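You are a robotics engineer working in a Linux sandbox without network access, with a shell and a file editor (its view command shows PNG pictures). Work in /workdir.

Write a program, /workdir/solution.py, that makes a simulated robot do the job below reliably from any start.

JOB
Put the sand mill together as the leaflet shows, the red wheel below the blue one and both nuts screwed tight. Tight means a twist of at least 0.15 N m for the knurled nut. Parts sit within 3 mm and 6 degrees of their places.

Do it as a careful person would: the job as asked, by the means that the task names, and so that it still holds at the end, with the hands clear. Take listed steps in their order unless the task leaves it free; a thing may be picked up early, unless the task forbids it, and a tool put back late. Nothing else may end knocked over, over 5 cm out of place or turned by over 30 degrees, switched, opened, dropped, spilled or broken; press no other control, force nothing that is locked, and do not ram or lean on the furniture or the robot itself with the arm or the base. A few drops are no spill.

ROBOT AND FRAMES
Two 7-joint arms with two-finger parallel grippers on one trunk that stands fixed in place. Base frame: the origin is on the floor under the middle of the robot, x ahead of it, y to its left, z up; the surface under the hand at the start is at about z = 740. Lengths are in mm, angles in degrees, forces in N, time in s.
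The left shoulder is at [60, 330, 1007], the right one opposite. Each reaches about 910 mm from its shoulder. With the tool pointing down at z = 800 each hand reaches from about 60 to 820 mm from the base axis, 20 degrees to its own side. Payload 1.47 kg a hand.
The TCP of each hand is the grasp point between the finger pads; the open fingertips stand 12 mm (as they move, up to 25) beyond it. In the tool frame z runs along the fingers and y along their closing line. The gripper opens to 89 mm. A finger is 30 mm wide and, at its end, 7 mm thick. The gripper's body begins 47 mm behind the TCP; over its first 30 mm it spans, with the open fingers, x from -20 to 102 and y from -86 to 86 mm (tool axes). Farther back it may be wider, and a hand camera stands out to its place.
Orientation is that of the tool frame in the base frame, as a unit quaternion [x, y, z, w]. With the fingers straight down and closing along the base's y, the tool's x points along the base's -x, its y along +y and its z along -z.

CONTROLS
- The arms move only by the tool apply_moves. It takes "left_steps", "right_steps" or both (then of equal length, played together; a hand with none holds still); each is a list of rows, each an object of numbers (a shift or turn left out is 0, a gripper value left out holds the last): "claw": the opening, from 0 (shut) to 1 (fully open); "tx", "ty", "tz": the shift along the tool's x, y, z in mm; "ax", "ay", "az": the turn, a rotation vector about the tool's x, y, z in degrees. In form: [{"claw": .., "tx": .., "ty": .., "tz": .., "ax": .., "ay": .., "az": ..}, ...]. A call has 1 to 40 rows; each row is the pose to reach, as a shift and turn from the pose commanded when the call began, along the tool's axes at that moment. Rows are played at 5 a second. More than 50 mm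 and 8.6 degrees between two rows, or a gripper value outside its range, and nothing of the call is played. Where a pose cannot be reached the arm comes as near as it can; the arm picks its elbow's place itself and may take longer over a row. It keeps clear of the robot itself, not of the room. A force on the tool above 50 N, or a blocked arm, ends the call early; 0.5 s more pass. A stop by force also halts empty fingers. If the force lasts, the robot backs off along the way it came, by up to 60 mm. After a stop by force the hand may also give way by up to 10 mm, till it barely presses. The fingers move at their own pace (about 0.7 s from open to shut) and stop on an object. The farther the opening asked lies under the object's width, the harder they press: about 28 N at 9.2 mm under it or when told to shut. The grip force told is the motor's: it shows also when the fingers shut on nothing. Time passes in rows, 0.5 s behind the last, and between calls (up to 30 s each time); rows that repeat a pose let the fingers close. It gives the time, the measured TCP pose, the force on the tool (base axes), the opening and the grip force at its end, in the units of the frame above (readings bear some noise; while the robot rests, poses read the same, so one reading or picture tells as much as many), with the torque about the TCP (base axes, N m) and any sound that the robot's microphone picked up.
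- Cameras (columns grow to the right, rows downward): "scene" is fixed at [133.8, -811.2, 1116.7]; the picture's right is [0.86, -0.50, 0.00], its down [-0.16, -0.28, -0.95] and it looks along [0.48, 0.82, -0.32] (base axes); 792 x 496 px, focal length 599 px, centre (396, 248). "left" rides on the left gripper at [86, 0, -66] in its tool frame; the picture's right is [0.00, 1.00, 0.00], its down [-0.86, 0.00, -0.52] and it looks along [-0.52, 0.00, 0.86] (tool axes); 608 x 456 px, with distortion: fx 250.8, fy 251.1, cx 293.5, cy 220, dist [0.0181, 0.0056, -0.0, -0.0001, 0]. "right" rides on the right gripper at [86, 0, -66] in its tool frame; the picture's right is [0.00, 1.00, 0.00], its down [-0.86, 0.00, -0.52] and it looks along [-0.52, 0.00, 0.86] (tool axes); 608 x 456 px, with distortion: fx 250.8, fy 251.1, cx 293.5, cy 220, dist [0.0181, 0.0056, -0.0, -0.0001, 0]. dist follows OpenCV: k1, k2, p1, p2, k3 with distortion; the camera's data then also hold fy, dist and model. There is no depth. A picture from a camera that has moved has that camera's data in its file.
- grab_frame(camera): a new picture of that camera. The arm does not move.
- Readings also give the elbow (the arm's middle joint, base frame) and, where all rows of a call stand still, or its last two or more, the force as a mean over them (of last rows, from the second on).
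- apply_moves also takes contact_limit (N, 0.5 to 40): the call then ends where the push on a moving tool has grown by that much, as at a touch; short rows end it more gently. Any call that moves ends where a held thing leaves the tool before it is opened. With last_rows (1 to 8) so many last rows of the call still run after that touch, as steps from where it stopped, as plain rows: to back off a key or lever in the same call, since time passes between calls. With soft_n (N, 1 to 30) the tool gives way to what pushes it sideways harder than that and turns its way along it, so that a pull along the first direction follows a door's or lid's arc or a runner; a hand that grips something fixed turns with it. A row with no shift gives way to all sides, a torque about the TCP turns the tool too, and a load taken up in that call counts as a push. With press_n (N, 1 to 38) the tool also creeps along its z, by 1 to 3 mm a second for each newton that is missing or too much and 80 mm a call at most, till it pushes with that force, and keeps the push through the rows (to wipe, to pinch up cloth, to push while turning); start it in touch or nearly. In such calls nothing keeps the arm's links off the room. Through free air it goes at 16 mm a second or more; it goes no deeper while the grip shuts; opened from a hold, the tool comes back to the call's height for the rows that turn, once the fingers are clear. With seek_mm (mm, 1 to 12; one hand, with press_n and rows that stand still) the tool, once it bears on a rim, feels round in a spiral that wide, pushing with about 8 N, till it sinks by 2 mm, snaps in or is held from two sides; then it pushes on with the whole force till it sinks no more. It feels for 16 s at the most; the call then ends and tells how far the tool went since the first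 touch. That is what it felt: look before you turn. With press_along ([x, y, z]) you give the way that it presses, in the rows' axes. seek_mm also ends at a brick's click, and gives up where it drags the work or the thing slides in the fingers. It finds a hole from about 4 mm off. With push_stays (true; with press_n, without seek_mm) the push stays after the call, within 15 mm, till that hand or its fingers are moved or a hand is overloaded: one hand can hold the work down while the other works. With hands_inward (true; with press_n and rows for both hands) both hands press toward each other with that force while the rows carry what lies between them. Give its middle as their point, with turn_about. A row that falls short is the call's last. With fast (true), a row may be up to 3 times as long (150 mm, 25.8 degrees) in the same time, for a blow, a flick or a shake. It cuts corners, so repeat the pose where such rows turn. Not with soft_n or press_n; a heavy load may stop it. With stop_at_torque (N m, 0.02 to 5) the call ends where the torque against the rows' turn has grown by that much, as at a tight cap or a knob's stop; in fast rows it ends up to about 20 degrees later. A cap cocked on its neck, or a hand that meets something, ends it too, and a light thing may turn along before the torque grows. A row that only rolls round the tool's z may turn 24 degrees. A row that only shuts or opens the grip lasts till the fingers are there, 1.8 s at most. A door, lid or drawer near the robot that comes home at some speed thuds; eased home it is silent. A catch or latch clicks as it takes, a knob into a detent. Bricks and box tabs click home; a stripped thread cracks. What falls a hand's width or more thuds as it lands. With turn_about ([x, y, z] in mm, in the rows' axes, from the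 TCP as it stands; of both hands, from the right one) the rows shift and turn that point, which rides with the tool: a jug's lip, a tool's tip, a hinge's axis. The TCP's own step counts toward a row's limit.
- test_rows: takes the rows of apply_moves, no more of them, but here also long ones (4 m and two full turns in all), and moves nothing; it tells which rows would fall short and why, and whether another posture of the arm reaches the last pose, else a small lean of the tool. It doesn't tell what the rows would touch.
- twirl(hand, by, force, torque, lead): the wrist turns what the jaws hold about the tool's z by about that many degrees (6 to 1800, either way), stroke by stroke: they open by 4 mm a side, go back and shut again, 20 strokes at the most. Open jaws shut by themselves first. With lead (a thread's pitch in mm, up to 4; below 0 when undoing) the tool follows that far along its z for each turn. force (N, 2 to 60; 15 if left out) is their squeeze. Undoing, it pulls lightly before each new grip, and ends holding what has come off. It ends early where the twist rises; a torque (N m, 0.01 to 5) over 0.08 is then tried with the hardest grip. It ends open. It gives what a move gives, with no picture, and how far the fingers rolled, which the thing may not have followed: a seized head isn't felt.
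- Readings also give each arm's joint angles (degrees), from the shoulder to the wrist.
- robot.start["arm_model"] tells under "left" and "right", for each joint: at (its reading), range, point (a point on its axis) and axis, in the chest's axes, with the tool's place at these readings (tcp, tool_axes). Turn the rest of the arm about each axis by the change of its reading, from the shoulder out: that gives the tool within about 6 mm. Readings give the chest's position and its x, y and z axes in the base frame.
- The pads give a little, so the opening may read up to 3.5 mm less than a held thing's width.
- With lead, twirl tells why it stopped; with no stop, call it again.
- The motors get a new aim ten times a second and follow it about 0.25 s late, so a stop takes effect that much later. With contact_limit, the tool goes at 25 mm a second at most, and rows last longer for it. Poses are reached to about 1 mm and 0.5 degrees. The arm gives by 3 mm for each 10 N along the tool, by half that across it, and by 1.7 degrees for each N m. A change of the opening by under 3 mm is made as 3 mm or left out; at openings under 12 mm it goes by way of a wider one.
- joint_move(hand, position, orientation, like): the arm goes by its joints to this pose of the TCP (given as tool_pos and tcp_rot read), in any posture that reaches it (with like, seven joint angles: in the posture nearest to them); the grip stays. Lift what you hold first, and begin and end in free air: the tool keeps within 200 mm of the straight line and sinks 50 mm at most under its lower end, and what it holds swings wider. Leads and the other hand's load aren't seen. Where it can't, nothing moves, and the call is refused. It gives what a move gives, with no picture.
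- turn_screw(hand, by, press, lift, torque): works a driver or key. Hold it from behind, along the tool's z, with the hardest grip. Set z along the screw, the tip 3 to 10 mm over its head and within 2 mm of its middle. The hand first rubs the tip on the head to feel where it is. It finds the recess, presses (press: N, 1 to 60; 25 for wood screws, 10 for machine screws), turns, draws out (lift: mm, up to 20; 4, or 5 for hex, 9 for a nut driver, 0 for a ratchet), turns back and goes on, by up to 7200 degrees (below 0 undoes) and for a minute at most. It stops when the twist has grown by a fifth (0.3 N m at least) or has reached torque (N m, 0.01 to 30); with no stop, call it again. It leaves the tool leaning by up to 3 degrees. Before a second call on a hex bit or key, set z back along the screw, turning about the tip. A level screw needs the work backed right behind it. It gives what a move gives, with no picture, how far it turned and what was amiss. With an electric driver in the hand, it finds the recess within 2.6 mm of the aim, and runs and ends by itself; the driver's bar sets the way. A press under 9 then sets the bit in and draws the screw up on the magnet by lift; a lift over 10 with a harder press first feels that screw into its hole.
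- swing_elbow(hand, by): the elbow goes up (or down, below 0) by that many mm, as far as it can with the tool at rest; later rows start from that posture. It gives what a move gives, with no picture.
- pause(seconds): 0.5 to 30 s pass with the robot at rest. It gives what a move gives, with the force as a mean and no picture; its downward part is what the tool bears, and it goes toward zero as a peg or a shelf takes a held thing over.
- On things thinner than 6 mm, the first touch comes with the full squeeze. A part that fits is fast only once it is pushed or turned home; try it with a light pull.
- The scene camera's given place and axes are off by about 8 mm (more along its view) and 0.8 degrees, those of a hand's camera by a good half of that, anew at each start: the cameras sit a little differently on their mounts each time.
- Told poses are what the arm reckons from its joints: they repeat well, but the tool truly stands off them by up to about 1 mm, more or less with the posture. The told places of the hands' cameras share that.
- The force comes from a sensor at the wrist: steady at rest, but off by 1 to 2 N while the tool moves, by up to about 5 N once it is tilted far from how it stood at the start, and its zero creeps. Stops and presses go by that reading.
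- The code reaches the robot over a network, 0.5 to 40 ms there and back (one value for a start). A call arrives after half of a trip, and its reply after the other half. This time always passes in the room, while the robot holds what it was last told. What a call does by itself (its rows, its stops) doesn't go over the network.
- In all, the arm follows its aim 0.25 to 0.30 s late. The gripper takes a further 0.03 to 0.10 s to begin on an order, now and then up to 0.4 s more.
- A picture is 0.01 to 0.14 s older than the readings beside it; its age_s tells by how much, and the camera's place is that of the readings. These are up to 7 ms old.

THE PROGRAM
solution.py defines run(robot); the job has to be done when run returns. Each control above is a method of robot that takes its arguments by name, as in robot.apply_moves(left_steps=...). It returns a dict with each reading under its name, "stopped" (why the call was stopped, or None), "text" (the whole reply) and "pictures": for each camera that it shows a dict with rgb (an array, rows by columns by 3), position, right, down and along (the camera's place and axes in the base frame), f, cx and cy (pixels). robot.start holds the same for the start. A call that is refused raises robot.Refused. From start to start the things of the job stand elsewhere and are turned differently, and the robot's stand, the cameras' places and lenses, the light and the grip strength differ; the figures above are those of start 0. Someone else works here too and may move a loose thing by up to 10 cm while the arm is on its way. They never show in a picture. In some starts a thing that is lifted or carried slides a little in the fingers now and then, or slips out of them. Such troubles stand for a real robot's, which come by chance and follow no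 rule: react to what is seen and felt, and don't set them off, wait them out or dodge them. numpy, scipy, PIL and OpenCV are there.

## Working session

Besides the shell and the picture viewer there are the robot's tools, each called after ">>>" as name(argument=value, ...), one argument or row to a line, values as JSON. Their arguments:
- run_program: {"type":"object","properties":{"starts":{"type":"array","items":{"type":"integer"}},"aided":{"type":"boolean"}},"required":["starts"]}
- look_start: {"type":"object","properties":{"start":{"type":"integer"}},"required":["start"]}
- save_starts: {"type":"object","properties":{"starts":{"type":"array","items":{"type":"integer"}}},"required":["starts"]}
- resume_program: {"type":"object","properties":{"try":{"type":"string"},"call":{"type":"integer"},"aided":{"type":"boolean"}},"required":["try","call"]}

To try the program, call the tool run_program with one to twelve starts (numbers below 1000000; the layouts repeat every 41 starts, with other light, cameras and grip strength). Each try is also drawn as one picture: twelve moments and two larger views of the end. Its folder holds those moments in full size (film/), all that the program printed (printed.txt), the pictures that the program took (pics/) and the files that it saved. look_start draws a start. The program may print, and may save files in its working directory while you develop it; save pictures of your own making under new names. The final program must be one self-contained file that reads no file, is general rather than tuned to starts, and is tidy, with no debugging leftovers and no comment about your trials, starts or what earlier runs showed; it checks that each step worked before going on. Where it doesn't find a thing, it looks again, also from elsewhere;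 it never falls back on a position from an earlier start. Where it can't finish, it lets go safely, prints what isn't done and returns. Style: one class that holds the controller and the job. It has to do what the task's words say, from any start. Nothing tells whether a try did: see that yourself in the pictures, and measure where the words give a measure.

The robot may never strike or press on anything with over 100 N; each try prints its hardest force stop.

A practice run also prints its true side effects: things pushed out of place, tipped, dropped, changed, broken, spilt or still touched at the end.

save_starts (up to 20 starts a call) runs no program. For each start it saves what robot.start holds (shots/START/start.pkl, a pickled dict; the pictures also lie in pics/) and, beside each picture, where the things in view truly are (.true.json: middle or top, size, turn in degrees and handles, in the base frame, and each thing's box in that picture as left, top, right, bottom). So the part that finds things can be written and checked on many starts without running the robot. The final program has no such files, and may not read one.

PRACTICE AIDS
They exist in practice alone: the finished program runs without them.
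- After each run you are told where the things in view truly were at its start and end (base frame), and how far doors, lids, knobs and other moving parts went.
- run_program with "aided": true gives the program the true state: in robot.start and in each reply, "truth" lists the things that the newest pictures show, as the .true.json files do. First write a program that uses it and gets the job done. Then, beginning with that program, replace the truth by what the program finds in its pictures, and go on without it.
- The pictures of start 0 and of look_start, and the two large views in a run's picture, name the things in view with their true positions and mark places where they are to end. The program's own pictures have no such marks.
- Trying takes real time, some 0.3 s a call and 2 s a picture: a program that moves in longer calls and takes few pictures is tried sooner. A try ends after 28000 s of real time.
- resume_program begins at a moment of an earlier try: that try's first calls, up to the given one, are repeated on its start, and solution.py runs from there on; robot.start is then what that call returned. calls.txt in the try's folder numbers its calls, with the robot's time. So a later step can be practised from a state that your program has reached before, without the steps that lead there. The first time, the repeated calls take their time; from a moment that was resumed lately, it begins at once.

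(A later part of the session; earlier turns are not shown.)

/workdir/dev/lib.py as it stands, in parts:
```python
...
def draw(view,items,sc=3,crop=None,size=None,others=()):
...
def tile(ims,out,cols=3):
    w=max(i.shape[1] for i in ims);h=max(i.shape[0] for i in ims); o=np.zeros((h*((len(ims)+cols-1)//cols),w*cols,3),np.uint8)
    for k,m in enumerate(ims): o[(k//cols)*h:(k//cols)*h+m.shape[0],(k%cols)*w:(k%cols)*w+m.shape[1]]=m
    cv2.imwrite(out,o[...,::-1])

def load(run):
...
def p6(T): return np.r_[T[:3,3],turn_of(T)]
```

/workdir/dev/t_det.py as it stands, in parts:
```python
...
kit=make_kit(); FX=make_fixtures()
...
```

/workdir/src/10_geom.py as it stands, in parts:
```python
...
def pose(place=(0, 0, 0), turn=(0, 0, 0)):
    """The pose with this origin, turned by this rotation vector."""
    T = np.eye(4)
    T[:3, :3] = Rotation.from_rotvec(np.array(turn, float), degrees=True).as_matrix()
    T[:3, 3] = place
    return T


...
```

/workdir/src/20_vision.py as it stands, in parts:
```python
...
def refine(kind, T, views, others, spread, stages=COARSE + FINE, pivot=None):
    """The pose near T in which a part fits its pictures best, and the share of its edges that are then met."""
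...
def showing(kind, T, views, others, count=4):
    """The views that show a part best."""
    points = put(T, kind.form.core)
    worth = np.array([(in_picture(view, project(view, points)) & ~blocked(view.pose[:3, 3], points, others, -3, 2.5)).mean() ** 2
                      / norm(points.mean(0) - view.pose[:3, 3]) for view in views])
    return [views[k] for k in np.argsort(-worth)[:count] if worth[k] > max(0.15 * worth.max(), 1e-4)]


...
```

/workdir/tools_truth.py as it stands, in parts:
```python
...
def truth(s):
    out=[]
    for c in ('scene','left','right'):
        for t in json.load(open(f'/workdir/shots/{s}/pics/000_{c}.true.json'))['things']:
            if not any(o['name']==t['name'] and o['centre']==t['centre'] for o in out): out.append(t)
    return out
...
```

```bash
cd /workdir && cat src/20_vision.py
```

```text
# ---------------------------------------------------------------- pictures

COLOURS = {  # hue from, hue to, least saturation
    "red": (338, 370, 0.35), "orange": (12, 30, 0.48), "yellow": (39, 62, 0.5), "green": (100, 156, 0.2),
    "teal": (158, 200, 0.2), "blue": (208, 241, 0.3), "purple": (243, 292, 0.2), "wood": (22, 44, 0.19)}
COARSE, FINE = (14, 8, 4), (3, 1.5, 1)  # how far from where it is expected an edge is sought, stage by stage


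def make_view(picture, hand, place, opening, fix):
    """A hand's picture with its camera's pose and its colours, balanced on the grey that fills most of it."""
    rgb = picture["rgb"].astype(np.float32)
    smooth = cv2.GaussianBlur(rgb, (0, 0), 0.8)
    top, low = smooth.max(2), smooth.min(2)
    plain = (top > 0.55 * np.percentile(top, 80)) & (top - low < 0.22 * top)
    grey = np.median(smooth[plain], axis=0) if plain.sum() > 2000 else np.full(3, 170.0)
    tool = frame(place, MOUNT[:3, :3] @ [picture["right"], picture["down"], picture["along"]])
    view = Record(hand=hand, opening=opening, rgb=rgb, tool=tool, told=tool @ MOUNT, masks={},
                  hsv=cv2.cvtColor((smooth / grey).astype(np.float32), cv2.COLOR_RGB2HSV),
                  focal=np.array([picture["f"], picture.get("fy", picture["f"])]),
                  middle=np.array([picture["cx"], picture["cy"]]), warp=np.array(picture.get("dist", (0, 0)))[:2])
    set_camera(view, fix)
    return view


def set_camera(view, fix):
    """Corrects the told pose of a view's camera, and marks the pixels that the gripper leaves free."""
    view.pose = view.told @ pose(fix[:3], fix[3:])
    view.free = np.ones(view.rgb.shape[:2], np.uint8)
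    view.free[:4] = view.free[-4:] = view.free[:, :4] = view.free[:, -4:] = 0
    balls = gripper(view.opening)
    balls = balls[balls[:, 2] > -85]
    centres = put(view.tool, balls[:, :3])
    ahead = put(inv(view.pose), centres)[:, 2] > 2 * balls[:, 3]
    for centre, radius in zip(centres[ahead], balls[ahead, 3]):
        across = np.linalg.svd([centre - view.pose[:3, 3]])[2][1:]
        rim = project(view, centre + circle(radius + 1.0, count=10) @ across)
        cv2.fillConvexPoly(view.free, np.round(rim).astype(np.int32), 0)


def project(view, points, camera=None):
    p = put(inv(view.pose if camera is None else camera), points)
    flat = p[..., :2] / np.maximum(p[..., 2:], 0.01)
    r2 = np.minimum((flat ** 2).sum(-1, keepdims=True), 4)
    return flat * (1 + view.warp[0] * r2 + view.warp[1] * r2 ** 2) * view.focal + view.middle


def rays(view, pixels):
    flat = seen = (np.asarray(pixels, float) - view.middle) / view.focal
    for _ in range(4):
        r2 = (flat ** 2).sum(-1, keepdims=True)
        flat = seen / (1 + view.warp[0] * r2 + view.warp[1] * r2 ** 2)
    return unit(np.concatenate([flat, np.ones_like(flat[..., :1])], -1) @ view.pose[:3, :3].T)


def at_height(view, pixels, z):
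    way = rays(view, pixels)
    return view.pose[:3, 3] + way * (z - view.pose[2, 3]) / np.minimum(way[..., 2:], -1e-3)


def pick(image, pixels):
    """The values of an image at pixels; those outside it get its rim's."""
    cells = np.clip(pixels + 0.5, 0, np.array(image.shape[1::-1]) - 1).astype(int)
    return image[cells[..., 1], cells[..., 0]]


def in_picture(view, pixels):
    return pick(view.free, pixels) > 0


def mask_of(view, colours):
    if colours not in view.masks:
        hue, saturation, value = np.moveaxis(view.hsv, 2, 0)
        mask = (value < 0.58) & (saturation * value < 0.08) & ("black" in colours)
        for low, high, least in (COLOURS[name] for name in colours if name in COLOURS):
            mask |= ((hue - low) % 360 < high - low) & (saturation > least) & (saturation * value > 0.06)
        view.masks[colours] = cv2.medianBlur(mask.astype(np.uint8), 3)
    return view.masks[colours]


def sample(image, pixels):
    """Interpolated values of an image at a two-dimensional array of pixels."""
    pixels = pixels.astype(np.float32)
    return cv2.remap(image, pixels[..., 0], pixels[..., 1], cv2.INTER_LINEAR, borderMode=cv2.BORDER_REPLICATE)


def contour(form, T, view, others=(), creases=True, stride=1):
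    """The edge points of a shape that show in a view: own place, pixel, outward direction, weight, on the outline."""
    eye = put(inv(T), view.pose[:3, 3])
    e = form.edges
    facing = np.c_[np.sum(e[:, 6:9] * (eye - e[:, :3]), 1), np.sum(e[:, 9:12] * (eye - e[:, :3]), 1)] > 0
    e = e[(facing[:, 0] != facing[:, 1]) | (facing.all(1) & (e[:, 13] > 0) & creases)][::stride]
    e = e[in_picture(view, project(view, put(T, e[:, :3])))]
    points, sight = e[:, :3], unit(eye - e[:, :3])
    across = np.cross(e[:, 3:6], sight)
    weight = np.minimum(e[:, 12] * norm(across) / 2, 1)
    across = unit(across) * np.sign(np.sum(across * (e[:, 6:9] + e[:, 9:12]), 1))[:, None]
    own = [(form, EYE)]
    outline = ~blocked(eye, points + 0.9 * across, own, beyond=2 * form.radius)
    shown = outline.copy()
    inner = np.flatnonzero(~outline & (e[:, 13] > 0) & creases)
    shown[inner] = ~blocked(eye, points[inner] + 0.5 * unit(e[inner, 6:9] + e[inner, 9:12]), own, beyond=-1)
    for side in (-1.5, 1.5):
        live = np.flatnonzero(shown)
        shown[live] = ~blocked(view.pose[:3, 3], put(T, points[live] + side * across[live]), others, beyond=-2.5)
    points, along, across = points[shown], e[shown, 3:6], across[shown]
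    pixels = project(view, put(T, points))
    normal = unit(project(view, put(T, points + 0.1 * along)) - pixels)[:, ::-1] * [1, -1]
    normal *= np.sign(np.sum(normal * (project(view, put(T, points + 0.1 * across)) - pixels), 1))[:, None]
    return Record(points=points, pixels=pixels, normal=normal, weight=weight[shown], outline=outline[shown])


def mask_edges(mask, edge, reach):
    """How far outward of each edge point the mask ends, and whether it does within reach."""
    steps = np.arange(-reach - 2, reach + 2.5)
    line = sample(mask.astype(np.float32), edge.pixels[:, None] + steps[:, None] * edge.normal[:, None])
    fall = line[:, :-3] + line[:, 1:-2] - line[:, 2:-1] - line[:, 3:]
    middles = steps[1:-2] + 0.5
    best = np.argmax(np.where(fall > 1.1, fall - 1.5 * np.abs(middles) / reach, -9), 1)
    return middles[best], fall[np.arange(len(best)), best] > 1.1


def colour_edges(view, edge, reach):
    """How far outward of each edge point the colour changes most, and whether it does so clearly."""
    steps = np.arange(-reach - 3, reach + 3.1, 0.5)
    line = edge.pixels[:, None] + steps[:, None] * edge.normal[:, None]
    side = edge.normal[:, None, ::-1] * [1, -1]
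    colours = sum(sample(view.rgb, line + k * side) for k in (-1, 0, 1)) / 3
    change = norm(gaussian_filter1d(colours, 1.6, axis=1, order=1))[:, 5:-5]
    steps = steps[5:-5]
    peak = (change[:, 1:-1] >= change[:, :-2]) & (change[:, 1:-1] > change[:, 2:])
    best = 1 + np.argmax(change[:, 1:-1] * peak * np.exp(-0.5 * (steps[1:-1] / reach) ** 2), 1)
    before, top, after = (change[np.arange(len(best)), best + k] for k in (-1, 0, 1))
    offset = steps[best] + 0.25 * (after - before) / np.maximum(2 * top - before - after, 1e-3)
    return offset, peak.any(1) & (top > 2.0)


def fit(sights, spread, stages, x=None):
    """Finds the numbers x, each expected within its spread of zero, that lay models onto their pictures.

    sights(x) lists, for each picture: kind of part, its pose, view, the camera's pose, the things that may hide it.
    Coarse stages go by the colour's mask, fine ones by the sharpest edge.
    Returns x, the share of the edge points that were met and their number.
    """
    spread = np.array(spread, float)
    x = np.zeros(len(spread)) if x is None else x
    for stage in stages:
        coarse = stage > FINE[0]
        matches, total = [], 0.0
        for kind, T, view, camera, others in sights(x):
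            view = Record(**{**vars(view), "pose": camera})
            edge = contour(kind.form, T, view, others, creases=not coarse, stride=1 + coarse)
            reach = max(stage * view.focal[0] / norm(put(T, kind.form.centre) - camera[:3, 3]), 3 if coarse else 1.3 + stage / 3)
            offset, found = np.zeros(0), np.zeros(0, bool)
            if len(edge.points):
                offset, found = mask_edges(mask_of(view, kind.colours), edge, reach) if coarse else colour_edges(view, edge, reach)
            total += edge.weight.sum()
            matches.append(Record(points=edge.points[found], normal=edge.normal[found], weight=edge.weight[found],
                                  goal=(edge.pixels + offset[:, None] * edge.normal)[found], scale=np.full(found.sum(), reach / 4)))
        weight, scale = np.concatenate([m.weight for m in matches]), np.concatenate([m.scale for m in matches])
        if weight.sum() < 4:
            return x, 0.0, total

        def misses(x):
            return np.concatenate([np.sum((project(view, put(T, m.points), camera) - m.goal) * m.normal, 1)
                                   for (_, T, view, camera, _), m in zip(sights(x), matches)])

        miss = misses(x)
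        slopes = np.array([(misses(x + step) - miss) / 0.01 for step in 0.01 * np.eye(len(x))]).T
        change = np.zeros(len(x))
        for _ in range(8):
            trust = weight / (1 + ((miss + slopes @ change) / scale) ** 2) / (2 * scale) ** 2
            change = -np.linalg.solve(slopes.T * trust @ slopes + np.diag(spread ** -2), slopes.T * trust @ miss + x / spread ** 2)
        x = x + change
    return x, weight[np.abs(misses(x)) < np.maximum(1.0, 1.5 * scale)].sum() / total, total


FLAT = (30, 30, 1e-3, 1e-3, 1e-3, 20)  # the spreads of a thing that slides on the table,
LOOSE = (15, 15, 8, 6, 6, 15)  # of one that may lie anyhow,
GRIPPED = (3, 1, 3, 0.6, 4, 0.6)  # of one between the pads, in the tool's axes,
SEATED = (0.7, 0.7, 0.3, 0.6, 0.6, 0.6)  # and of one that has some play in its seat


def middle_of(kind, T):
    return put(T, kind.form.centre)


def refine(kind, T, views, others, spread, stages=COARSE + FINE, pivot=None):
    """The pose near T in which a part fits its pictures best, and the share of its edges that are then met."""
    pivot = pose(middle_of(kind, T)) if pivot is None else pivot

    def sights(x):
        moved = nudged(T, x, pivot)
        return [(kind, moved, view, view.pose, others) for view in views]

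    x, share, _ = fit(sights, spread, stages)
    return nudged(T, x, pivot), share


def settle(kind, T, views, others):
    """Like refine, for a part that lies anyhow: it is taken to rest on the table unless the pictures tell otherwise."""
    T, share = refine(kind, T, views, others, LOOSE)
    up = T[2, :3]
    for rest in kind.rests:
        own = np.r_[unit(up[:2]) * norm(rest[2, :2]), rest[2, 2]] if kind.round else rest[2, :3]
        tilt = angle_between(own, up)
        level = nudged(T, np.r_[0, 0, 0, unit(np.cross(T[:3, :3] @ own, UP)) * tilt], pose(middle_of(kind, T)))
        drop = level[2, 3] - TABLE - rest[2, 3]
        if tilt < 15 and abs(drop) < 4:
            level, met = refine(kind, shifted(level, -drop * UP), views, others, FLAT, FINE)
            if met > share - 0.07:
                return level, met
    return T, share


def footing(kind, T, others):
    """How well a pose rests on something, neither in the air nor sunk into the table: 1 at best."""
    points = put(T, kind.form.edges[::3, :3])
    gap = min(max(clearance(points, others).min(), 0), points[:, 2].min() - TABLE)
    return 1.0 if kind.level else np.clip(1.2 - abs(gap) / 8, 0.5, 1)


def showing(kind, T, views, others, count=4):
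    """The views that show a part best."""
    points = put(T, kind.form.core)
    worth = np.array([(in_picture(view, project(view, points)) & ~blocked(view.pose[:3, 3], points, others, -3, 2.5)).mean() ** 2
                      / norm(points.mean(0) - view.pose[:3, 3]) for view in views])
    return [views[k] for k in np.argsort(-worth)[:count] if worth[k] > max(0.15 * worth.max(), 1e-4)]


def likeness(kind, poses, views, others):
    """For each pose, how well the part's colour fills its outline in the views and ends there: 1 at best."""
    ways = circle(1, count=12).T
    score, weight = np.zeros(len(poses)), np.full(len(poses), 0.2)
    points = placed(kind.form.core, poses)
    for view in views:
        pixels = project(view, points)
        middle = pixels.mean(1, keepdims=True)
        rim = np.take_along_axis(pixels, ((pixels - middle) @ ways).argmax(1)[..., None], 1)
        ring = middle + 1.55 * (rim - middle) + 1.5 * ways.T
        seen = in_picture(view, pixels) & ~blocked(view.pose[:3, 3], points[0], others, -3, 2.5).all()
        mask = mask_of(view, kind.colours[:1])
        score += (pick(mask, pixels) * seen).mean(1) - (pick(mask, ring) * in_picture(view, ring)).mean(1) * seen.mean(1)
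        weight += seen.mean(1)
    return score / weight


def blots(kind, views, others, height, count=3):
    """The likeliest places for the middle of a part at this height: where its colour shows in all views."""
    grid = np.stack(np.meshgrid(np.arange(230, 980, 5.0), np.arange(-680, 680, 5.0), [height], indexing="ij"), -1)[:, :, 0]
    coloured, seen = np.zeros(grid.shape[:2]), np.full(grid.shape[:2], 0.4)
    for view in views:
        pixels = project(view, grid)
        free = in_picture(view, pixels) & (norm(grid - view.pose[:3, 3]) < 650)
        coloured += pick(mask_of(view, kind.colours[:1]), pixels) * free
        seen += free
    share = coloured / seen * (clearance(grid.reshape(-1, 3), others, 4.0) > 3).reshape(seen.shape)
    size = kind.form.radius / 5
    share = cv2.GaussianBlur(share, (0, 0), 0.4 * size) - cv2.GaussianBlur(share, (0, 0), 1.1 * size)
    peaks = (share >= cv2.dilate(share, np.ones((5, 5)))) & (share > 0.06)
    return grid[peaks][np.argsort(-share[peaks])[:count]]


def sureness(kind, T, share, views, others):
    return share * np.clip(1.5 * likeness(kind, T[None], views, others)[0], 0, 1)


def search(kind, views, others, support=TABLE):
    """Seeks a part in the views, at rest at about this height. Returns its pose and how sure that is, up to 1."""
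    steps = 6.0 * np.arange(-int(kind.form.radius / 22), int(kind.form.radius / 22) + 1)
    shifts = np.array([(x, y, 0) for x in steps for y in steps])
    guesses = []
    for place in blots(kind, views, others, support + middle_of(kind, kind.rests[0])[2]):
        for rest in kind.rests:
            yaws = np.arange(0, kind.period, 360 if kind.round and abs(rest[2, 2]) > 0.99 else 10)
            poses, yaws = np.repeat(spun(yaws) @ rest, len(shifts), 0), np.repeat(yaws, len(shifts))
            poses[:, :3, 3] += np.resize(shifts, (len(poses), 3)) + (*place[:2], support)
            score = likeness(kind, poses, views, others)
            for _ in range(kind.ways):
                best = score.argmax()
                guesses.append((score[best], poses[best], 1.0 if rest is kind.rests[0] else 0.85))
                score[np.abs((yaws - yaws[best] + kind.period / 2) % kind.period - kind.period / 2) < 35] = -1
    guesses.sort(key=lambda guess: -guess[0])
    found = (None, 0.0)
    for score, T, usual in guesses[:6]:
        near = showing(kind, T, views, others)
        if near and score > max(0.15, guesses[0][0] - 0.25):
            T, share = refine(kind, T, near, others, FLAT) if kind.level else settle(kind, T, near, others)
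            sure = usual * footing(kind, T, others) * sureness(kind, T, share, near, others)
            log("    guess", round(score, 2), p6(T), round(share, 2), round(sure, 2))  # dev
            found = max(found, (T, sure), key=lambda pair: pair[1])
    return found


def calibrate(things, views, fix, stages):
    """Finds how one camera truly sits on its mount, from its views of things that stand level: pairs of kind and pose.

    Returns the mount's correction as six numbers, the things' poses and the share of their edges that are met.
    """
    def poses(x):
        return [T @ pose((dx, dy, 0), (0, 0, yaw)) for (_, T), (dx, dy, yaw) in zip(things, x[6:].reshape(-1, 3))]

    def sights(x):
        mount, moved = pose(x[:3], x[3:6]), poses(x)
        return [(things[k][0], moved[k], view, view.told @ mount, others[k]) for k, view in pairs]

    others = [[(other.form, T) for other, T in things if other is not kind] for kind, _ in things]
    pairs = [(k, view) for k, (kind, T) in enumerate(things) for view in showing(kind, T, views, others[k], 9)]
    x, share, _ = fit(sights, [8, 8, 12, 0.6, 0.6, 0.6] + [20, 20, 10] * len(things), stages, np.r_[fix, np.zeros(3 * len(things))])
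    return x[:6], poses(x), share


def landmarks(views):
    """Points in space that two of the views show alike."""
    sift, marks, points = cv2.SIFT_create(contrastThreshold=0.02), [], [np.zeros((0, 3))]
    for view in views:
        grey = np.clip(view.rgb.mean(2) * 170 / np.percentile(view.rgb, 80), 0, 255).astype(np.uint8)
        keys, looks = sift.detectAndCompute(grey, view.free)
        if keys:
            marks.append((view.pose[:3, 3], rays(view, [key.pt for key in keys]), unit(looks)))
    for (a, u, these), (b, v, those) in combinations(marks, 2):
        alike = these @ those.T
        partner = alike.argmax(1)
        mutual = (alike.max(1) > 0.85) & (alike.argmax(0)[partner] == np.arange(len(partner)))
        u, v = u[mutual], v[partner[mutual]]
        across = np.cross(u, v)
        depth = np.sum(np.cross(b - a, v) * across, 1) / np.maximum(norm(across), 0.01) ** 2
        met = (np.abs(unit(across) @ (b - a)) < 2) & (norm(across) > 0.15) & (depth > 50) & (depth < 900)
        points.append(a + u[met] * depth[met, None])
    return np.vstack(points)


def find_leaflet(views, others):
    """The leaflet, a sheet that leans back by 30 degrees, as a wedge and its pose; None if it doesn't show."""
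    points = landmarks(views)
    points = points[(points[:, 2] > TABLE + 8) & (points[:, 2] < TABLE + 280) & (clearance(points, others) > 10)]
    feet = np.arange(400, 1100, 3.0)
    best = (60, None)
    for T in spun(np.arange(-50, 50.1, 1)):
        p = put(inv(T), points)
        foot = p[:, 0] - (p[:, 2] - TABLE) * np.tan(np.radians(30))
        counts = np.convolve(np.histogram(foot, feet)[0], (1, 2, 1), "same")
        if counts.max() > best[0]:
            at = feet[counts.argmax()] + 1.5
            ends = np.percentile(p[np.abs(foot - at) < 5, 1], (1, 99))
            best = (counts.max(), T @ pose((at, ends.mean(), TABLE)), 215 + max(395 - np.ptp(ends), 0) / 2)
    if best[1] is None:
        return None
    return shape(solid([[(-4, 0), (200, 0), (200, 270), (152, 270)]], (-best[2], best[2]), rot_x(90))), best[1]
```

```bash
cd /workdir && cat src/30_parts.py src/50_job.py && ls src dev && cat dev/devrun.py dev/lib.py
```

```text
# ---------------------------------------------------------------- the kit

RACK_SLOTS = (rot_z(-90), pose((0, 70, 0)) @ rot_z(-90))

STEPS = (  # in the leaflet's order: the kind of part, its seat in the mill's frame, the kinds that bear it
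    ("tub", pose((0, -10.5, -5)), ()),
    ("side", pose((-41.5, -0.5, 0)), ()),
    ("side", pose((41.5, -0.5, 0)), ()),
    ("red", pose((0, -30, 62)) @ rot_y(90), ("side",)),
    ("blue", pose((0, 13, 122)) @ rot_y(90), ("side",)),
    ("bridge", pose((0, 17.5, 165)), ("side",)),
    ("nut", pose((-41.5, 36.5, 175)), ("bridge",)),
    ("nut", pose((41.5, 36.5, 175)), ("bridge",)),
    ("funnel", pose((0, 2.5, 161)), ("bridge",)),
    ("sieve", pose((0, 2.5, 214)), ("funnel",)))


def make_kind(colours, solids, rests=(EYE,), holds=(), twins=(EYE,), entry=0.0, period=360, ways=1, level=False):
    """A kind of part.

    It `rests` on the table in these ways, most often in the first; `holds` are grips on it; `twins` turn it into
    itself; it goes `entry` deep into its seat. Its outline repeats after `period`, and may be mistaken in so many
    `ways`. A `level` part always stands upright.
    """
    form = shape(*solids)
    rests = [shifted(rest, -put(rest, form.centre) * (1, 1, 0) - UP * put(rest, form.edges[:, :3])[:, 2].min()) for rest in rests]
    return Record(colours=colours, form=form, rests=rests, holds=list(holds), twins=np.array(twins), entry=entry,
                  period=period, ways=ways, level=level, round=solids[0].span is None)


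def pinches(at, width, leans, flips=(0,), cost=0.0):
    """Grips across the y axis of the frame `at`, leaning about it, in which the pads reach down to its origin."""
    holds = []
    for lean in leans:
        inset = np.clip(lean * 8 / 30, -8, 8)
        rise = 7 * np.cos(np.radians(lean)) + (15 - abs(inset)) * abs(np.sin(np.radians(lean)))
        tool = at @ pose((0, 0, rise)) @ rot_y(lean) @ pose((-inset, 0, fingertip(width) - 7)) @ DOWN
        holds += [Record(tool=tool @ rot_z(flip), width=width, cost=cost) for flip in flips]
    return holds


def side_solids(at=EYE):
    def slot(y, top, bottom):
        return [(y + 7.5, top), (y + 3.5, top - 8), (y + 3.5, bottom), (y - 3.5, bottom), (y - 3.5, top - 8), (y - 7.5, top)]

    def tenon(front, rear):
        return [(front, 0), (front, -13), (front + 2, -15), (rear - 2, -15), (rear, -13), (rear, 0)]

    outline = ([(-53.5, 0)] + tenon(-42, -26) + tenon(8, 44) + [(53.5, 0), (53.5, 165)] + slot(13.5, 165, 119)
               + [(-11.5, 165), (-11.5, 80)] + slot(-29.5, 80, 59) + [(-53.5, 80)])
    return [solid([outline], (-6, 6), at @ rot_z(90) @ rot_x(90), creases=(0, 1)),
            turned((0, 165), (3, 165), (3, 185), (2, 186), (0, 186), at=at @ pose((0, 37, 0)))]


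def make_kit():
    """The kinds of parts by name, and under "rack" both sides as they stand in it."""
    def height(z):
        return pose((0, 0, z))

    slots = [oblong(12.2, length, at=(x, y)) for x in (-41.5, 41.5) for y, length in ((25.5, 36.2), (-34.5, 16.2))]
    holes = [circle(3.4, (-41.5, 19), 16), circle(3.4, (41.5, 19), 16), circle(9.2, (0, -15))]
    half_wheel = [(0, 52), (3, 52), (3, 34.5), (4.4, 34.5), (8, 31), (8, 16), (27.8, 16), (27.8, 13.5), (26, 13.5)]
    painted, any_yaw, both = ("teal", "wood", "yellow", "orange"), spun(range(0, 360, 15)), (0, 180)
    slight, steep = (0, -10, 10, -20, 20, -32, 32), (-45, 45, -60, 60)
    kit = {
        "base": make_kind(
            ("wood",), [solid([oblong(150, 155, 12.5), oblong(55.4, 55.4, at=(0, -10.5))] + slots, (-22, 0), creases=(1,)),
                        block((-52, -50, -22), (52, 50, -16)), block((-29, -40, -22), (29, 19, -5))], period=90, level=True),
        "rack": make_kind(painted, side_solids(RACK_SLOTS[0]) + side_solids(RACK_SLOTS[1]), ways=3, level=True),
        "side": make_kind(
            painted, side_solids(), (rot_y(90), rot_y(-90)),
            pinches(pose((0, 18, 138)) @ rot_z(90), 12, slight, both), entry=15, ways=2),
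        "tub": make_kind(
            ("green",), [solid([oblong(54, 54, 5.5), oblong(49, 49, 3)], (0, 30), creases=(1,)), solid([oblong(52, 52, 4.5)], (0, 2.5))],
            (EYE, rot_y(90), rot_y(180)), pinches(height(10), 54, slight + steep), spun(range(0, 360, 90)), entry=5),
        "bridge": make_kind(
            ("orange",), [solid([oblong(110, 58, 7.3)] + holes, (0, 10), creases=(0, 1))], (EYE,),
            pinches(height(-3), 58, slight, both) + pinches(height(1.8), 58, slight, both, 1.0), entry=21, ways=2),
        "nut": make_kind(
            ("black",), [turned((0, 0), (7.2, 0), (7.2, 3), (12.6, 3), (12.6, 13), (0, 13))], (EYE, rot_y(90), rot_y(180)),
            pinches(height(2), 25, slight), any_yaw, entry=11),
        "funnel": make_kind(
            ("yellow",), [turned((0, 0), (7.1, 0), (8.6, 2), (8.6, 14), (13.8, 14), (13.8, 18), (10.6, 18), (27.4, 48),
                                 (27.4, 62), (24.6, 62), (24.6, 49), (0, 14))],
            (EYE, rot_y(69), rot_y(180)), pinches(height(44), 55, slight + steep), any_yaw, entry=14),
        "sieve": make_kind(
            ("purple",), [turned((0, 0), (22.8, 0), (24.4, 9), (29, 9), (29, 21), (26, 21), (21, 3), (0, 3))], (EYE, rot_y(180)),
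            pinches(height(10), 58, slight), any_yaw, entry=9)}
    rolls = spun(range(0, 360, 5))
    for colour, entry in (("red", 21), ("blue", 46)):
        kit[colour] = make_kind(
            (colour,), [turned(*half_wheel, *[(r, -z) for r, z in half_wheel[::-1]])], (rot_y(90),),
            pinches(frame((10.5, 0, 0), [(0, 1, 0), (0, 0, 1), (1, 0, 0)]), 32, (0,)), np.r_[rolls, rolls @ rot_x(180)],
            entry=entry, period=180, ways=3)
    paint = np.array([(0, y, z) for y in (-46, -20, -4, 24, 47) for z in (32, 58, 85, 112, 142) if y > -10 or z < 60])
    kit["side"].form.core = paint
    kit["rack"].form.core = np.vstack([put(slot, paint) for slot in RACK_SLOTS])
    kit["rack"].rests = [pose((0, -35, 22))]
    return kit


def make_fixtures():
    """The rack, the wheels' cradle and the bridge's stand, in the frame of the rack."""
    return [shape(block((-74, -38, -22), (85, 110, -16)), block((-62, -22, -22), (58, 92, -0.5))),
            shape(block((-260, -16, -22), (-100, 104, -16)), block((-250, 0, -22), (-110, 8, 23)), block((-250, 82, -22), (-110, 90, 23))),
            shape(block((-112, -570, -22), (-32, -345, -16)), block((-94, -557, -22), (-50, -513, 0)),
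                  block((-107, -440, -22), (-37, -430, -4.5)), block((-107, -370, -22), (-37, -360, -4.5)))]


# ---------------------------------------------------------------- the controller and the job

PARKED = (300, 500, 1090, -50)  # x, y, z and yaw of the left hand; the right hand's are mirrored
SURVEY = ((400, 400, 1070, -20), (540, 400, 1070, -70), (620, 220, 1070, -40), (590, 110, 1070, 20), (420, 130, 1070, 0))


class SandMill:
    def __init__(self, robot):
        self.robot = robot
        self.state = dict(robot.start)
        self.arms = {hand: make_arm(robot.start, hand) for hand in HANDS}
        self.aim = {hand: self.tool(hand) for hand in HANDS}
        self.fix = {hand: np.zeros(6) for hand in HANDS}
        self.views = []
        self.things = {}
        self.fixtures = [(shape(block((200, -900, 740), (1200, 900, 1010))), EYE)]
        self.held = None

    # ------------------------------------------------------------ moving

    def call(self, control, **arguments):
        self.state.update(getattr(self.robot, control)(**arguments))
        log_call(self, control, arguments)  # dev
        return self.state["stopped"]

    def tool(self, hand):
        return pose(self.state[hand + "_tool_pos"], Rotation.from_quat(self.state[hand + "_tcp_rot"]).as_rotvec(degrees=True))

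    def joints(self, hand):
        return np.array(self.state[hand + "_joint angles"])

    def opening(self, hand):
        return float(np.clip(round(self.state[hand + "_grip_width"]), 0, FULLY_OPEN))

    def spot(self, hand, x, y, z, yaw):
        side = self.arms[hand].side
        return pose((x, side * y, z), (0, 0, side * yaw)) @ DOWN

    def play(self, hand, poses, opening=None, **options):
        """Leads a hand through the poses, one a row. Returns why it was stopped, if it was."""
        for first in range(0, len(poses), 40):
            steps = inv(self.aim[hand]) @ poses[first:first + 40]
            rows = [dict(zip(("tx", "ty", "tz", "ax", "ay", "az"), map(float, values)))
                    for values in np.c_[steps[:, :3, 3], turn_of(steps)]]
            if opening is not None:
                rows[0]["claw"] = float(np.clip(opening / FULLY_OPEN, 0, 1))
            stopped = self.call("apply_moves", **{hand + "_steps": rows}, **options)
            self.aim[hand] = self.aim[hand] @ steps[-1]
            log_miss(self, hand)  # dev
            if stopped or norm((self.tool(hand) - self.aim[hand])[:3, 3]) > 4:
                self.aim[hand] = self.tool(hand)
            if stopped:
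                return stopped
        return None

    def move(self, hand, goal, reach=30.0, **options):
        return self.play(hand, line(self.aim[hand], goal, reach), **options)

    def swing(self, hand, goal):
        """Goes straight by the joints to a pose, into the posture that the plans are made for."""
        q = inverse(self.arms[hand], goal[None])[0][0]
        stopped = self.call("joint_move", hand=hand, position=goal[:3, 3].tolist(),
                            orientation=Rotation.from_matrix(goal[:3, :3]).as_quat().tolist(), like=q.tolist())
        self.aim[hand] = self.tool(hand) if stopped else goal
        log_miss(self, hand)  # dev
        return stopped

    def obstacles(self, *left_out):
        return self.fixtures + [(thing.kind.form, thing.T) for name, thing in self.things.items() if name not in left_out]

    def room(self, poses, balls, obstacles, floor=TABLE):
        """For each pose of a frame, how far its balls stay from the obstacles and over the floor."""
        middles = placed(balls, poses)
        gaps = clearance(middles.reshape(-1, 3), obstacles, 70.0).reshape(middles.shape[:2])
        return (np.minimum(gaps, middles[..., 2] - floor) - balls[:, 3]).min(1)

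    def route(self, hand, goal, opening):
        """Poses that lead clear of everything to the goal: the shortest way by the joints over poses in free air."""
        arm, start = self.arms[hand], self.aim[hand]
        balls, obstacles = gripper(opening), self.obstacles()
        nodes = [start, goal]
        for end in (start, goal):
            inward = unit((arm.points[0] - end[:3, 3]) * (1, 1, 0))
            nodes += [shifted(end, up * UP + back * inward) for up in (40, 90, 150, 220, 300) for back in (0, 70, 170)]
        nodes += [self.spot(hand, x, y, z, yaw) for x, y, z in ((350, 430, 1150), (400, 100, 1150)) for yaw in (-90, 90, 180)]
        nodes = np.array(nodes)
        q, strain = inverse(arm, nodes)
        q[0] = self.joints(hand)
        usable = np.isfinite(strain) | (np.arange(len(q)) < 2)
        nodes, q = nodes[usable], q[usable]
        spare = self.room(nodes[:2], balls, obstacles, TABLE + 50) - 2
        lengths = np.abs(q[:, None] - q) @ (1, 1, 1, 1, 0.6, 0.6, 0.3) + 6
        clear = set()
        while True:
            total, before = dijkstra(lengths, indices=1, return_predecessors=True)
            if np.isinf(total[0]):
                return None
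            path = [0]
            while path[-1] != 1:
                path.append(before[path[-1]])
            for a, b in (leg for leg in zip(path, path[1:]) if leg not in clear):
                poses = sweep(arm, q[a], q[b])
                places = poses[:, :3, 3]
                need = np.minimum((spare + 0.2 * norm(places[:, None] - nodes[:2, :3, 3])).min(1), 20)
                if (norm(places - np.linspace(places[0], places[-1], len(places))).max() > 150
                        or places[:, 2].min() < places[[0, -1], 2].min() - 35
                        or (self.room(poses, balls, obstacles, TABLE + 50) < need).any()):
                    lengths[a, b] = lengths[b, a] = np.inf
                    break
                clear.add((a, b))
            else:
                return nodes[path[1:]]

    def travel(self, hand, goal):
        for stop in self.route(hand, goal, self.opening(hand)):
            self.swing(hand, stop)

    def look(self, hand):
        picture = self.robot.grab_frame(camera=hand)["pictures"][hand]
        view = make_view(picture, hand, self.tool(hand)[:3, 3], self.opening(hand), self.fix[hand])
        log_view(self, picture, view)  # dev
        self.views.append(view)
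        return view

    def wake(self):
        for hand in HANDS:
            self.move(hand, shifted(self.aim[hand], UP * max(1100 - self.aim[hand][2, 3], 0)), opening=FULLY_OPEN)
            self.swing(hand, self.spot(hand, *PARKED))

    def survey(self):
        for hand in HANDS:
            for stop in SURVEY:
                self.travel(hand, self.spot(hand, *stop))
                self.look(hand)
            self.travel(hand, self.spot(hand, *PARKED))

    def build(self):
        self.wake()
        self.survey()


def run(robot):
    SandMill(robot).build()
dev:
ba1.pkl
ba1.py
base0.py
cal0.pkl
cal1.pkl
cal2.pkl
cal22.pkl
cal24.pkl
cal25.pkl
cal3.pkl
cal34.pkl
cal35.pkl
cal36.pkl
cal8.pkl
cal9.pkl
cam0.py
devrun.py
dims1.py
dims2.py
dims3.py
dims4.py
kin0.py
lib.py
mont.py
t.py
t_arm.py
t_det.py
t_det2.py
x1.py
x2.py
x3.py
x4.py
x5.py

src:
10_geom.py
15_arm.py
20_vision.py
30_parts.py
50_job.py

# ================= dev helpers
import pickle as _pickle, time as _time, traceback as _tb
np.set_printoptions(precision=2, suppress=True, linewidth=220)
_LOG = []
_PICS = []
def log(*a):
    _LOG.append(" ".join(str(round(x, 2)) if isinstance(x, float) else str(x) for x in a))
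def p6(T):
    return np.r_[T[:3, 3], turn_of(T)]
def log_call(s, control, a):
    s.ncall = getattr(s, "ncall", 0) + 1
    h = a.get("hand") or ("left" if "left_steps" in a else "right")
    st = s.state
    opts = {k: v for k, v in a.items() if k not in ("left_steps", "right_steps", "hand", "position", "orientation", "like")}
    log(f"  #{s.ncall} {st['time_s']}s cpu{_time.process_time():.0f} {control} {h[0]} n{len(a.get(h + '_steps', ()))} {opts or ''} pos{st[h + '_tool_pos']} q{np.round(st[h + '_joint angles']).astype(int).tolist()}",
        f"F{st[h + '_ft_force']} M{st[h + '_ft_torque']} w{st[h + '_grip_width']}/{st[h + '_finger_force']}", st["stopped"] or "")
    extra = [l for l in st["text"].split("\n") if not l.startswith(("left_", "right_", "time_s", "chest", "left joints allow", "right joints allow"))]
    if extra: log("     TEXT", extra)
def log_miss(s, h):
    D = s.tool(h) @ inv(s.aim[h])
    _LOG[-1] += f" miss{(s.tool(h) - s.aim[h])[:3, 3]}{turn_of(D)}"
def log_view(s, picture, view):
    s.ncall = getattr(s, "ncall", 0) + 1
    view.n = len(_PICS); view.call = s.ncall
    meta = {k: v for k, v in picture.items() if k != "rgb"}
    _PICS.append(dict(meta=meta, hand=view.hand, opening=view.opening, fix=s.fix[view.hand], call=s.ncall, aim=s.aim[view.hand].copy(), tool=s.tool(view.hand),
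                      things={n: t.T.copy() for n, t in s.things.items()}))
    log(f"  #{s.ncall} look {view.hand} v{view.n} view-aim", (view.tool - s.aim[view.hand])[:3, 3], turn_of(view.tool @ inv(s.aim[view.hand])))
def dev_main(mill):
    mill.build()
def run(robot):
    mill = SandMill(robot)
    try:
        dev_main(mill)
    except BaseException:
        log(_tb.format_exc()); print(_tb.format_exc()[-600:])
    finally:
        open("log.txt", "w").write("\n".join(_LOG) + "\n")
        _pickle.dump(dict(pics=_PICS, start={k: v for k, v in robot.start.items() if k != "pictures"}, fix=mill.fix,
                          things={n: t.T for n, t in mill.things.items()}), open("dev.pkl", "wb"))
        print("t", mill.state["time_s"], "cpu", round(_time.process_time()), "pics", len(_PICS))
import sys,pickle,glob,time,json,os
sys.path.insert(0,'/workdir/dev'); sys.path.insert(0,'/workdir')
for _f in sorted(glob.glob('/workdir/src/*.py')): exec(compile(open(_f).read(),_f,'exec'))
np.set_printoptions(precision=2,suppress=True,linewidth=200)
def draw(view,items,sc=3,crop=None,size=None,others=()):
    es=[contour(f,T,view,others) for f,T in items]
    if crop is None:
        P=np.vstack([e.pixels for e in es]+[project(view,put(items[0][1],items[0][0].centre))[None]]); c=(P.min(0)+P.max(0))/2; h=max(np.ptp(P,axis=0).max()/2+10,20)
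        crop=(c[0]-h,c[1]-h,c[0]+h,c[1]+h)
    if size: sc=size/(crop[2]-crop[0])
    M=np.array([[sc,0,-crop[0]*sc],[0,sc,-crop[1]*sc]])
    im=cv2.warpAffine(np.clip(view.rgb,0,255).astype(np.uint8),M,(int(round((crop[2]-crop[0])*sc)),int(round((crop[3]-crop[1])*sc))),flags=cv2.INTER_CUBIC)
    for e in es:
        for p,o in zip(e.pixels,e.outline): cv2.circle(im,tuple(np.round((p-crop[:2])*sc*8).astype(int)),9,(255,0,255) if o else (0,255,255),-1,cv2.LINE_AA,3)
    return im
def tile(ims,out,cols=3):
    w=max(i.shape[1] for i in ims);h=max(i.shape[0] for i in ims); o=np.zeros((h*((len(ims)+cols-1)//cols),w*cols,3),np.uint8)
    for k,m in enumerate(ims): o[(k//cols)*h:(k//cols)*h+m.shape[0],(k%cols)*w:(k%cols)*w+m.shape[1]]=m
    cv2.imwrite(out,o[...,::-1])

def load(run):
    d=pickle.load(open(f'/workdir/runs/{run}/dev.pkl','rb')); V=[]
    files=sorted(f for f in glob.glob(f'/workdir/runs/{run}/pics/*.png') if not os.path.basename(f).startswith('000'))
    bycall={int(os.path.basename(f).split('_')[0]):f for f in files}
    d['files']=[bycall.get(p['call']) for p in d['pics']] if all(p['call'] in bycall for p in d['pics']) else files[-len(d['pics']):]
    def view(i,fix=None):
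        p=d['pics'][i]; v=make_view(dict(p['meta'],rgb=cv2.imread(d['files'][i])[...,::-1]),p['hand'],p['tool'][:3,3],p['opening'],p['fix'] if fix is None else fix); v.n=i; return v
    d['view']=view
    return d

VERB=os.environ.get('V')
def log(*a):
    if VERB: print(*a)
def p6(T): return np.r_[T[:3,3],turn_of(T)]
```

```bash
cd /workdir && cat dev/t_det.py dev/t_det2.py tools_truth.py && ls runs pics start0 start0/pics | head -80
```

```text
from lib import *
from tools_truth import truth
kit=make_kit(); FX=make_fixtures()
def cmp(name,kind,T,TR):
    if T is None: return 'NONE'
    key={'red':'wheel','blue':'wheel','rack':'side'}.get(name,name)
    c=put(T,kind.form.centre if name!='rack' else (0,0,85.5))
    t=min((t for t in TR if key in t['name']),key=lambda t:norm(np.array(t['centre'])-c))
    yaw=yaw_of(T) if key!='wheel' else np.degrees(np.arctan2(T[1,2],T[0,2]))
    per={'base':360,'bridge':360,'tub':90,'wheel':180,'side':360}.get(key)
    dy=((yaw-t['yaw']-90*(name=='rack')+per/2)%per-per/2) if per else 0
    return f"{np.round(c-t['centre'],1)} dy{dy:.1f} tilt{angle_between(T[:3,2],UP):.0f}"
if __name__=='__main__':
  for s in map(int,sys.argv[1:]):
    d=load(f'012_start{s}'); V=[d['view'](i,np.zeros(6)) for i in range(10)]; TR=truth(s); others=[]; t0=time.time()
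    T,q=search(kit['base'],V,others); print(s,'base',round(q,2),cmp('base',kit['base'],T,TR),round(time.time()-t0,1))
    fixes={}
    for h in HANDS:
        W=[v for v in V if v.hand==h]
        R=[calibrate([(kit['base'],T@rot_z(a))],W,np.zeros(6),COARSE+FINE) for a in (0,90,180,270)]
        fix,(Tb,),q=max(R,key=lambda r:r[2]); print('  ',h,np.round([r[2] for r in R],2),fix,cmp('base',kit['base'],Tb,TR),round(time.time()-t0,1))
        for v in W: set_camera(v,fix)
        fixes[h]=fix
    others=[(kit['base'].form,Tb)]
    T,q=search(kit['rack'],V,others); print('   rack',round(q,2),cmp('rack',kit['rack'],T,TR),round(time.time()-t0,1))
    for h in HANDS:
        W=[v for v in V if v.hand==h]
        fix,(Tb2,Tr),q=calibrate([(kit['base'],Tb),(kit['rack'],T)],W,fixes[h],FINE); print('  ',h,round(q,2),fix,cmp('base',kit['base'],Tb2,TR),cmp('rack',kit['rack'],Tr,TR))
        for v in W: set_camera(v,fix)
        fixes[h]=fix
    pickle.dump((fixes,Tb2,Tr),open(f'/workdir/dev/cal{s}.pkl','wb'))
from t_det import *
for s in map(int,sys.argv[1:]):
    d=load(f'012_start{s}'); fixes,Tb,Tr=pickle.load(open(f'dev/cal{s}.pkl','rb')); V=[d['view'](i,fixes[d['pics'][i]['hand']]) for i in range(10)]; TR=truth(s); t0=time.time()
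    others=[(f,Tr) for f in FX]+[(kit['rack'].form,Tr),(kit['base'].form,Tb)]
    L=find_leaflet(V,others); others.append(L); print(s,'leaflet',p6(L[1]))
    for n in ('red','blue','tub','bridge','funnel','sieve','nut','nut'):
        T,q=search(kit[n],V,others,758 if n=='bridge' else 740); print('  ',n,round(q,2),cmp(n,kit[n],T,TR),round(time.time()-t0,1))
        if T is not None: others.append((kit[n].form,T))
import json,glob,pickle
def truth(s):
    out=[]
    for c in ('scene','left','right'):
        for t in json.load(open(f'/workdir/shots/{s}/pics/000_{c}.true.json'))['things']:
            if not any(o['name']==t['name'] and o['centre']==t['centre'] for o in out): out.append(t)
    return out
if __name__=='__main__':
  for s in range(0,43):
    T=truth(s)
    d=pickle.load(open(f'shots/{s}/start.pkl','rb'))
    print(s,' '.join(f"{t['name'].split()[-1]}({t['centre'][0]:.0f},{t['centre'][1]:.0f},{t['foot_top_z'][0]:.0f},{t['yaw']:.0f})" for t in sorted(T,key=lambda t:t['name'])))
pics:

runs:
004_start3
005_start4
006_start4
007_start4
008_start4
009_start4
010_start4
011_start0
011_start1
012_start0
012_start1
012_start2
012_start22
012_start24
012_start25
012_start3
012_start34
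012_start35
012_start36
012_start8
012_start9

start0:
pics

start0/pics:
000_left.json
000_left.png
000_right.json
000_right.png
000_scene.json
000_scene.png
```

View /workdir/start0/pics/000_scene.png

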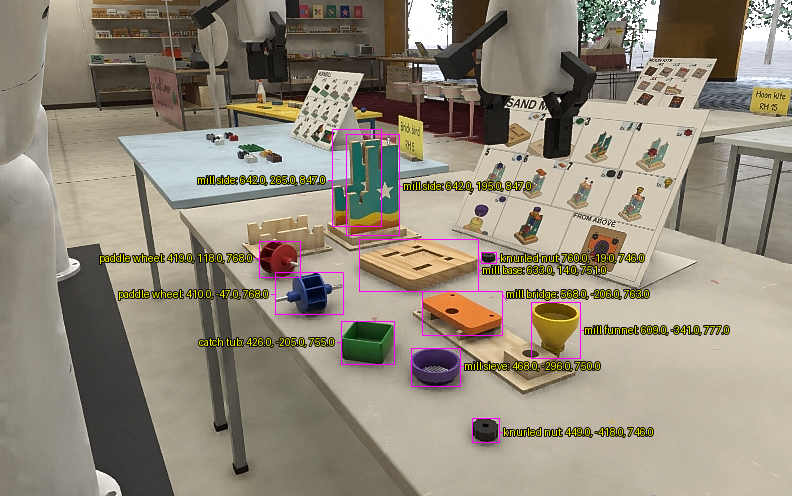

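```bash
cd /workdir && ls v | head -100; cat shots/0/pics/000_scene.true.json | python -c "
import json,sys
d=json.load(sys.stdin)
for k,v in d.items():
    if k!='things': print(k,v)
for t in d['things']: print(t)
"; cat > dev/t_sieve.py <<'E'
from t_det import *
ims=[]
for s in map(int,sys.argv[1:]):
    d=load(f'012_start{s}'); fixes,Tb,Tr=pickle.load(open(f'dev/cal{s}.pkl','rb')); V=[d['view'](i,fixes[d['pics'][i]['hand']]) for i in range(10)]; TR=truth(s)
    t=[t for t in TR if 'sieve' in t['name']][0]; print(t)
    T=pose((*t['centre'][:2],740)); near=showing(kit['sieve'],T,V,[])
    T,q=refine(kit['sieve'],T,near,[],FLAT); print(p6(T),q)
    for v in near[:3]: ims.append(draw(v,[(kit['sieve'].form,T)],size=330))
tile(ims,'v/a.png',3)
E
python dev/t_sieve.py 0 34 36
```

```text
a.jpg
a.png
b.jpg
b.png
time_s 0.0
{'name': 'mill base', 'centre': [633.0, 14.0, 751.0], 'size': [150.0, 155.0, 22.0], 'yaw': 100.0, 'tilt': 0, 'foot_top_z': [740.0, 762.0], 'box': [359, 239, 478, 291]}
{'name': 'catch tub', 'centre': [426.0, -205.0, 755.0], 'size': [54.0, 54.0, 30.0], 'yaw': 44.0, 'tilt': 0, 'foot_top_z': [740.0, 770.0], 'box': [341, 321, 394, 364]}
{'name': 'mill side', 'centre': [642.0, 265.0, 847.0], 'size': [12.0, 107.0, 201.0], 'yaw': -90.0, 'tilt': 0, 'foot_top_z': [747.0, 948.0], 'box': [332, 129, 381, 226]}
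{'name': 'mill side', 'centre': [642.0, 195.0, 847.0], 'size': [12.0, 107.0, 201.0], 'yaw': -90.0, 'tilt': 0, 'foot_top_z': [747.0, 948.0], 'box': [346, 134, 399, 235]}
{'name': 'paddle wheel', 'centre': [419.0, 118.0, 768.0], 'size': [104.0, 56.0, 56.0], 'yaw': 110.0, 'tilt': 6, 'foot_top_z': [737.0, 798.0], 'box': [259, 241, 300, 277]}
{'name': 'paddle wheel', 'centre': [410.0, -47.0, 768.0], 'size': [104.0, 56.0, 56.0], 'yaw': -1.0, 'tilt': 6, 'foot_top_z': [737.0, 798.0], 'box': [275, 272, 343, 314]}
{'name': 'mill bridge', 'centre': [568.0, -206.0, 763.0], 'size': [110.0, 58.0, 10.0], 'yaw': -86.0, 'tilt': 0, 'foot_top_z': [758.0, 768.0], 'box': [422, 291, 502, 335]}
{'name': 'mill funnel', 'centre': [609.0, -341.0, 777.0], 'size': [55.0, 55.0, 62.0], 'yaw': -64.0, 'tilt': 0, 'foot_top_z': [746.0, 808.0], 'box': [531, 302, 580, 358]}
{'name': 'mill sieve', 'centre': [468.0, -296.0, 750.0], 'size': [58.0, 58.0, 21.0], 'yaw': -69.0, 'tilt': 0, 'foot_top_z': [740.0, 761.0], 'box': [411, 348, 460, 386]}
{'name': 'knurled nut', 'centre': [760.0, -19.0, 746.0], 'size': [26.0, 26.0, 13.0], 'yaw': 10.0, 'tilt': 0, 'foot_top_z': [740.0, 753.0], 'box': [481, 252, 496, 263]}
{'name': 'knurled nut', 'centre': [449.0, -418.0, 746.0], 'size': [26.0, 26.0, 13.0], 'yaw': 125.0, 'tilt': 0, 'foot_top_z': [740.0, 753.0], 'box': [472, 418, 499, 442]}
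{'name': 'mill sieve', 'centre': [468.0, -296.0, 750.0], 'size': [58.0, 58.0, 21.0], 'yaw': -69.0, 'tilt': 0, 'foot_top_z': [740.0, 761.0], 'box': [411, 348, 460, 386]}
[ 467.7  -295.9   740.      0.      0.     -0.24] 0.5992150876376997
{'name': 'mill sieve', 'centre': [485.0, -401.0, 750.0], 'size': [58.0, 58.0, 21.0], 'yaw': -106.0, 'tilt': 0, 'foot_top_z': [740.0, 761.0], 'box': [466, 365, 504, 394]}
[ 485.16 -399.88  740.      0.      0.      7.82] 0.6675841524716274
{'name': 'mill sieve', 'centre': [403.0, -250.0, 750.0], 'size': [58.0, 58.0, 21.0], 'yaw': 104.0, 'tilt': 0, 'foot_top_z': [740.0, 761.0], 'box': [322, 381, 373, 417]}
[ 405.07 -251.71  740.     -0.     -0.     10.27] 0.5234897297522226
```

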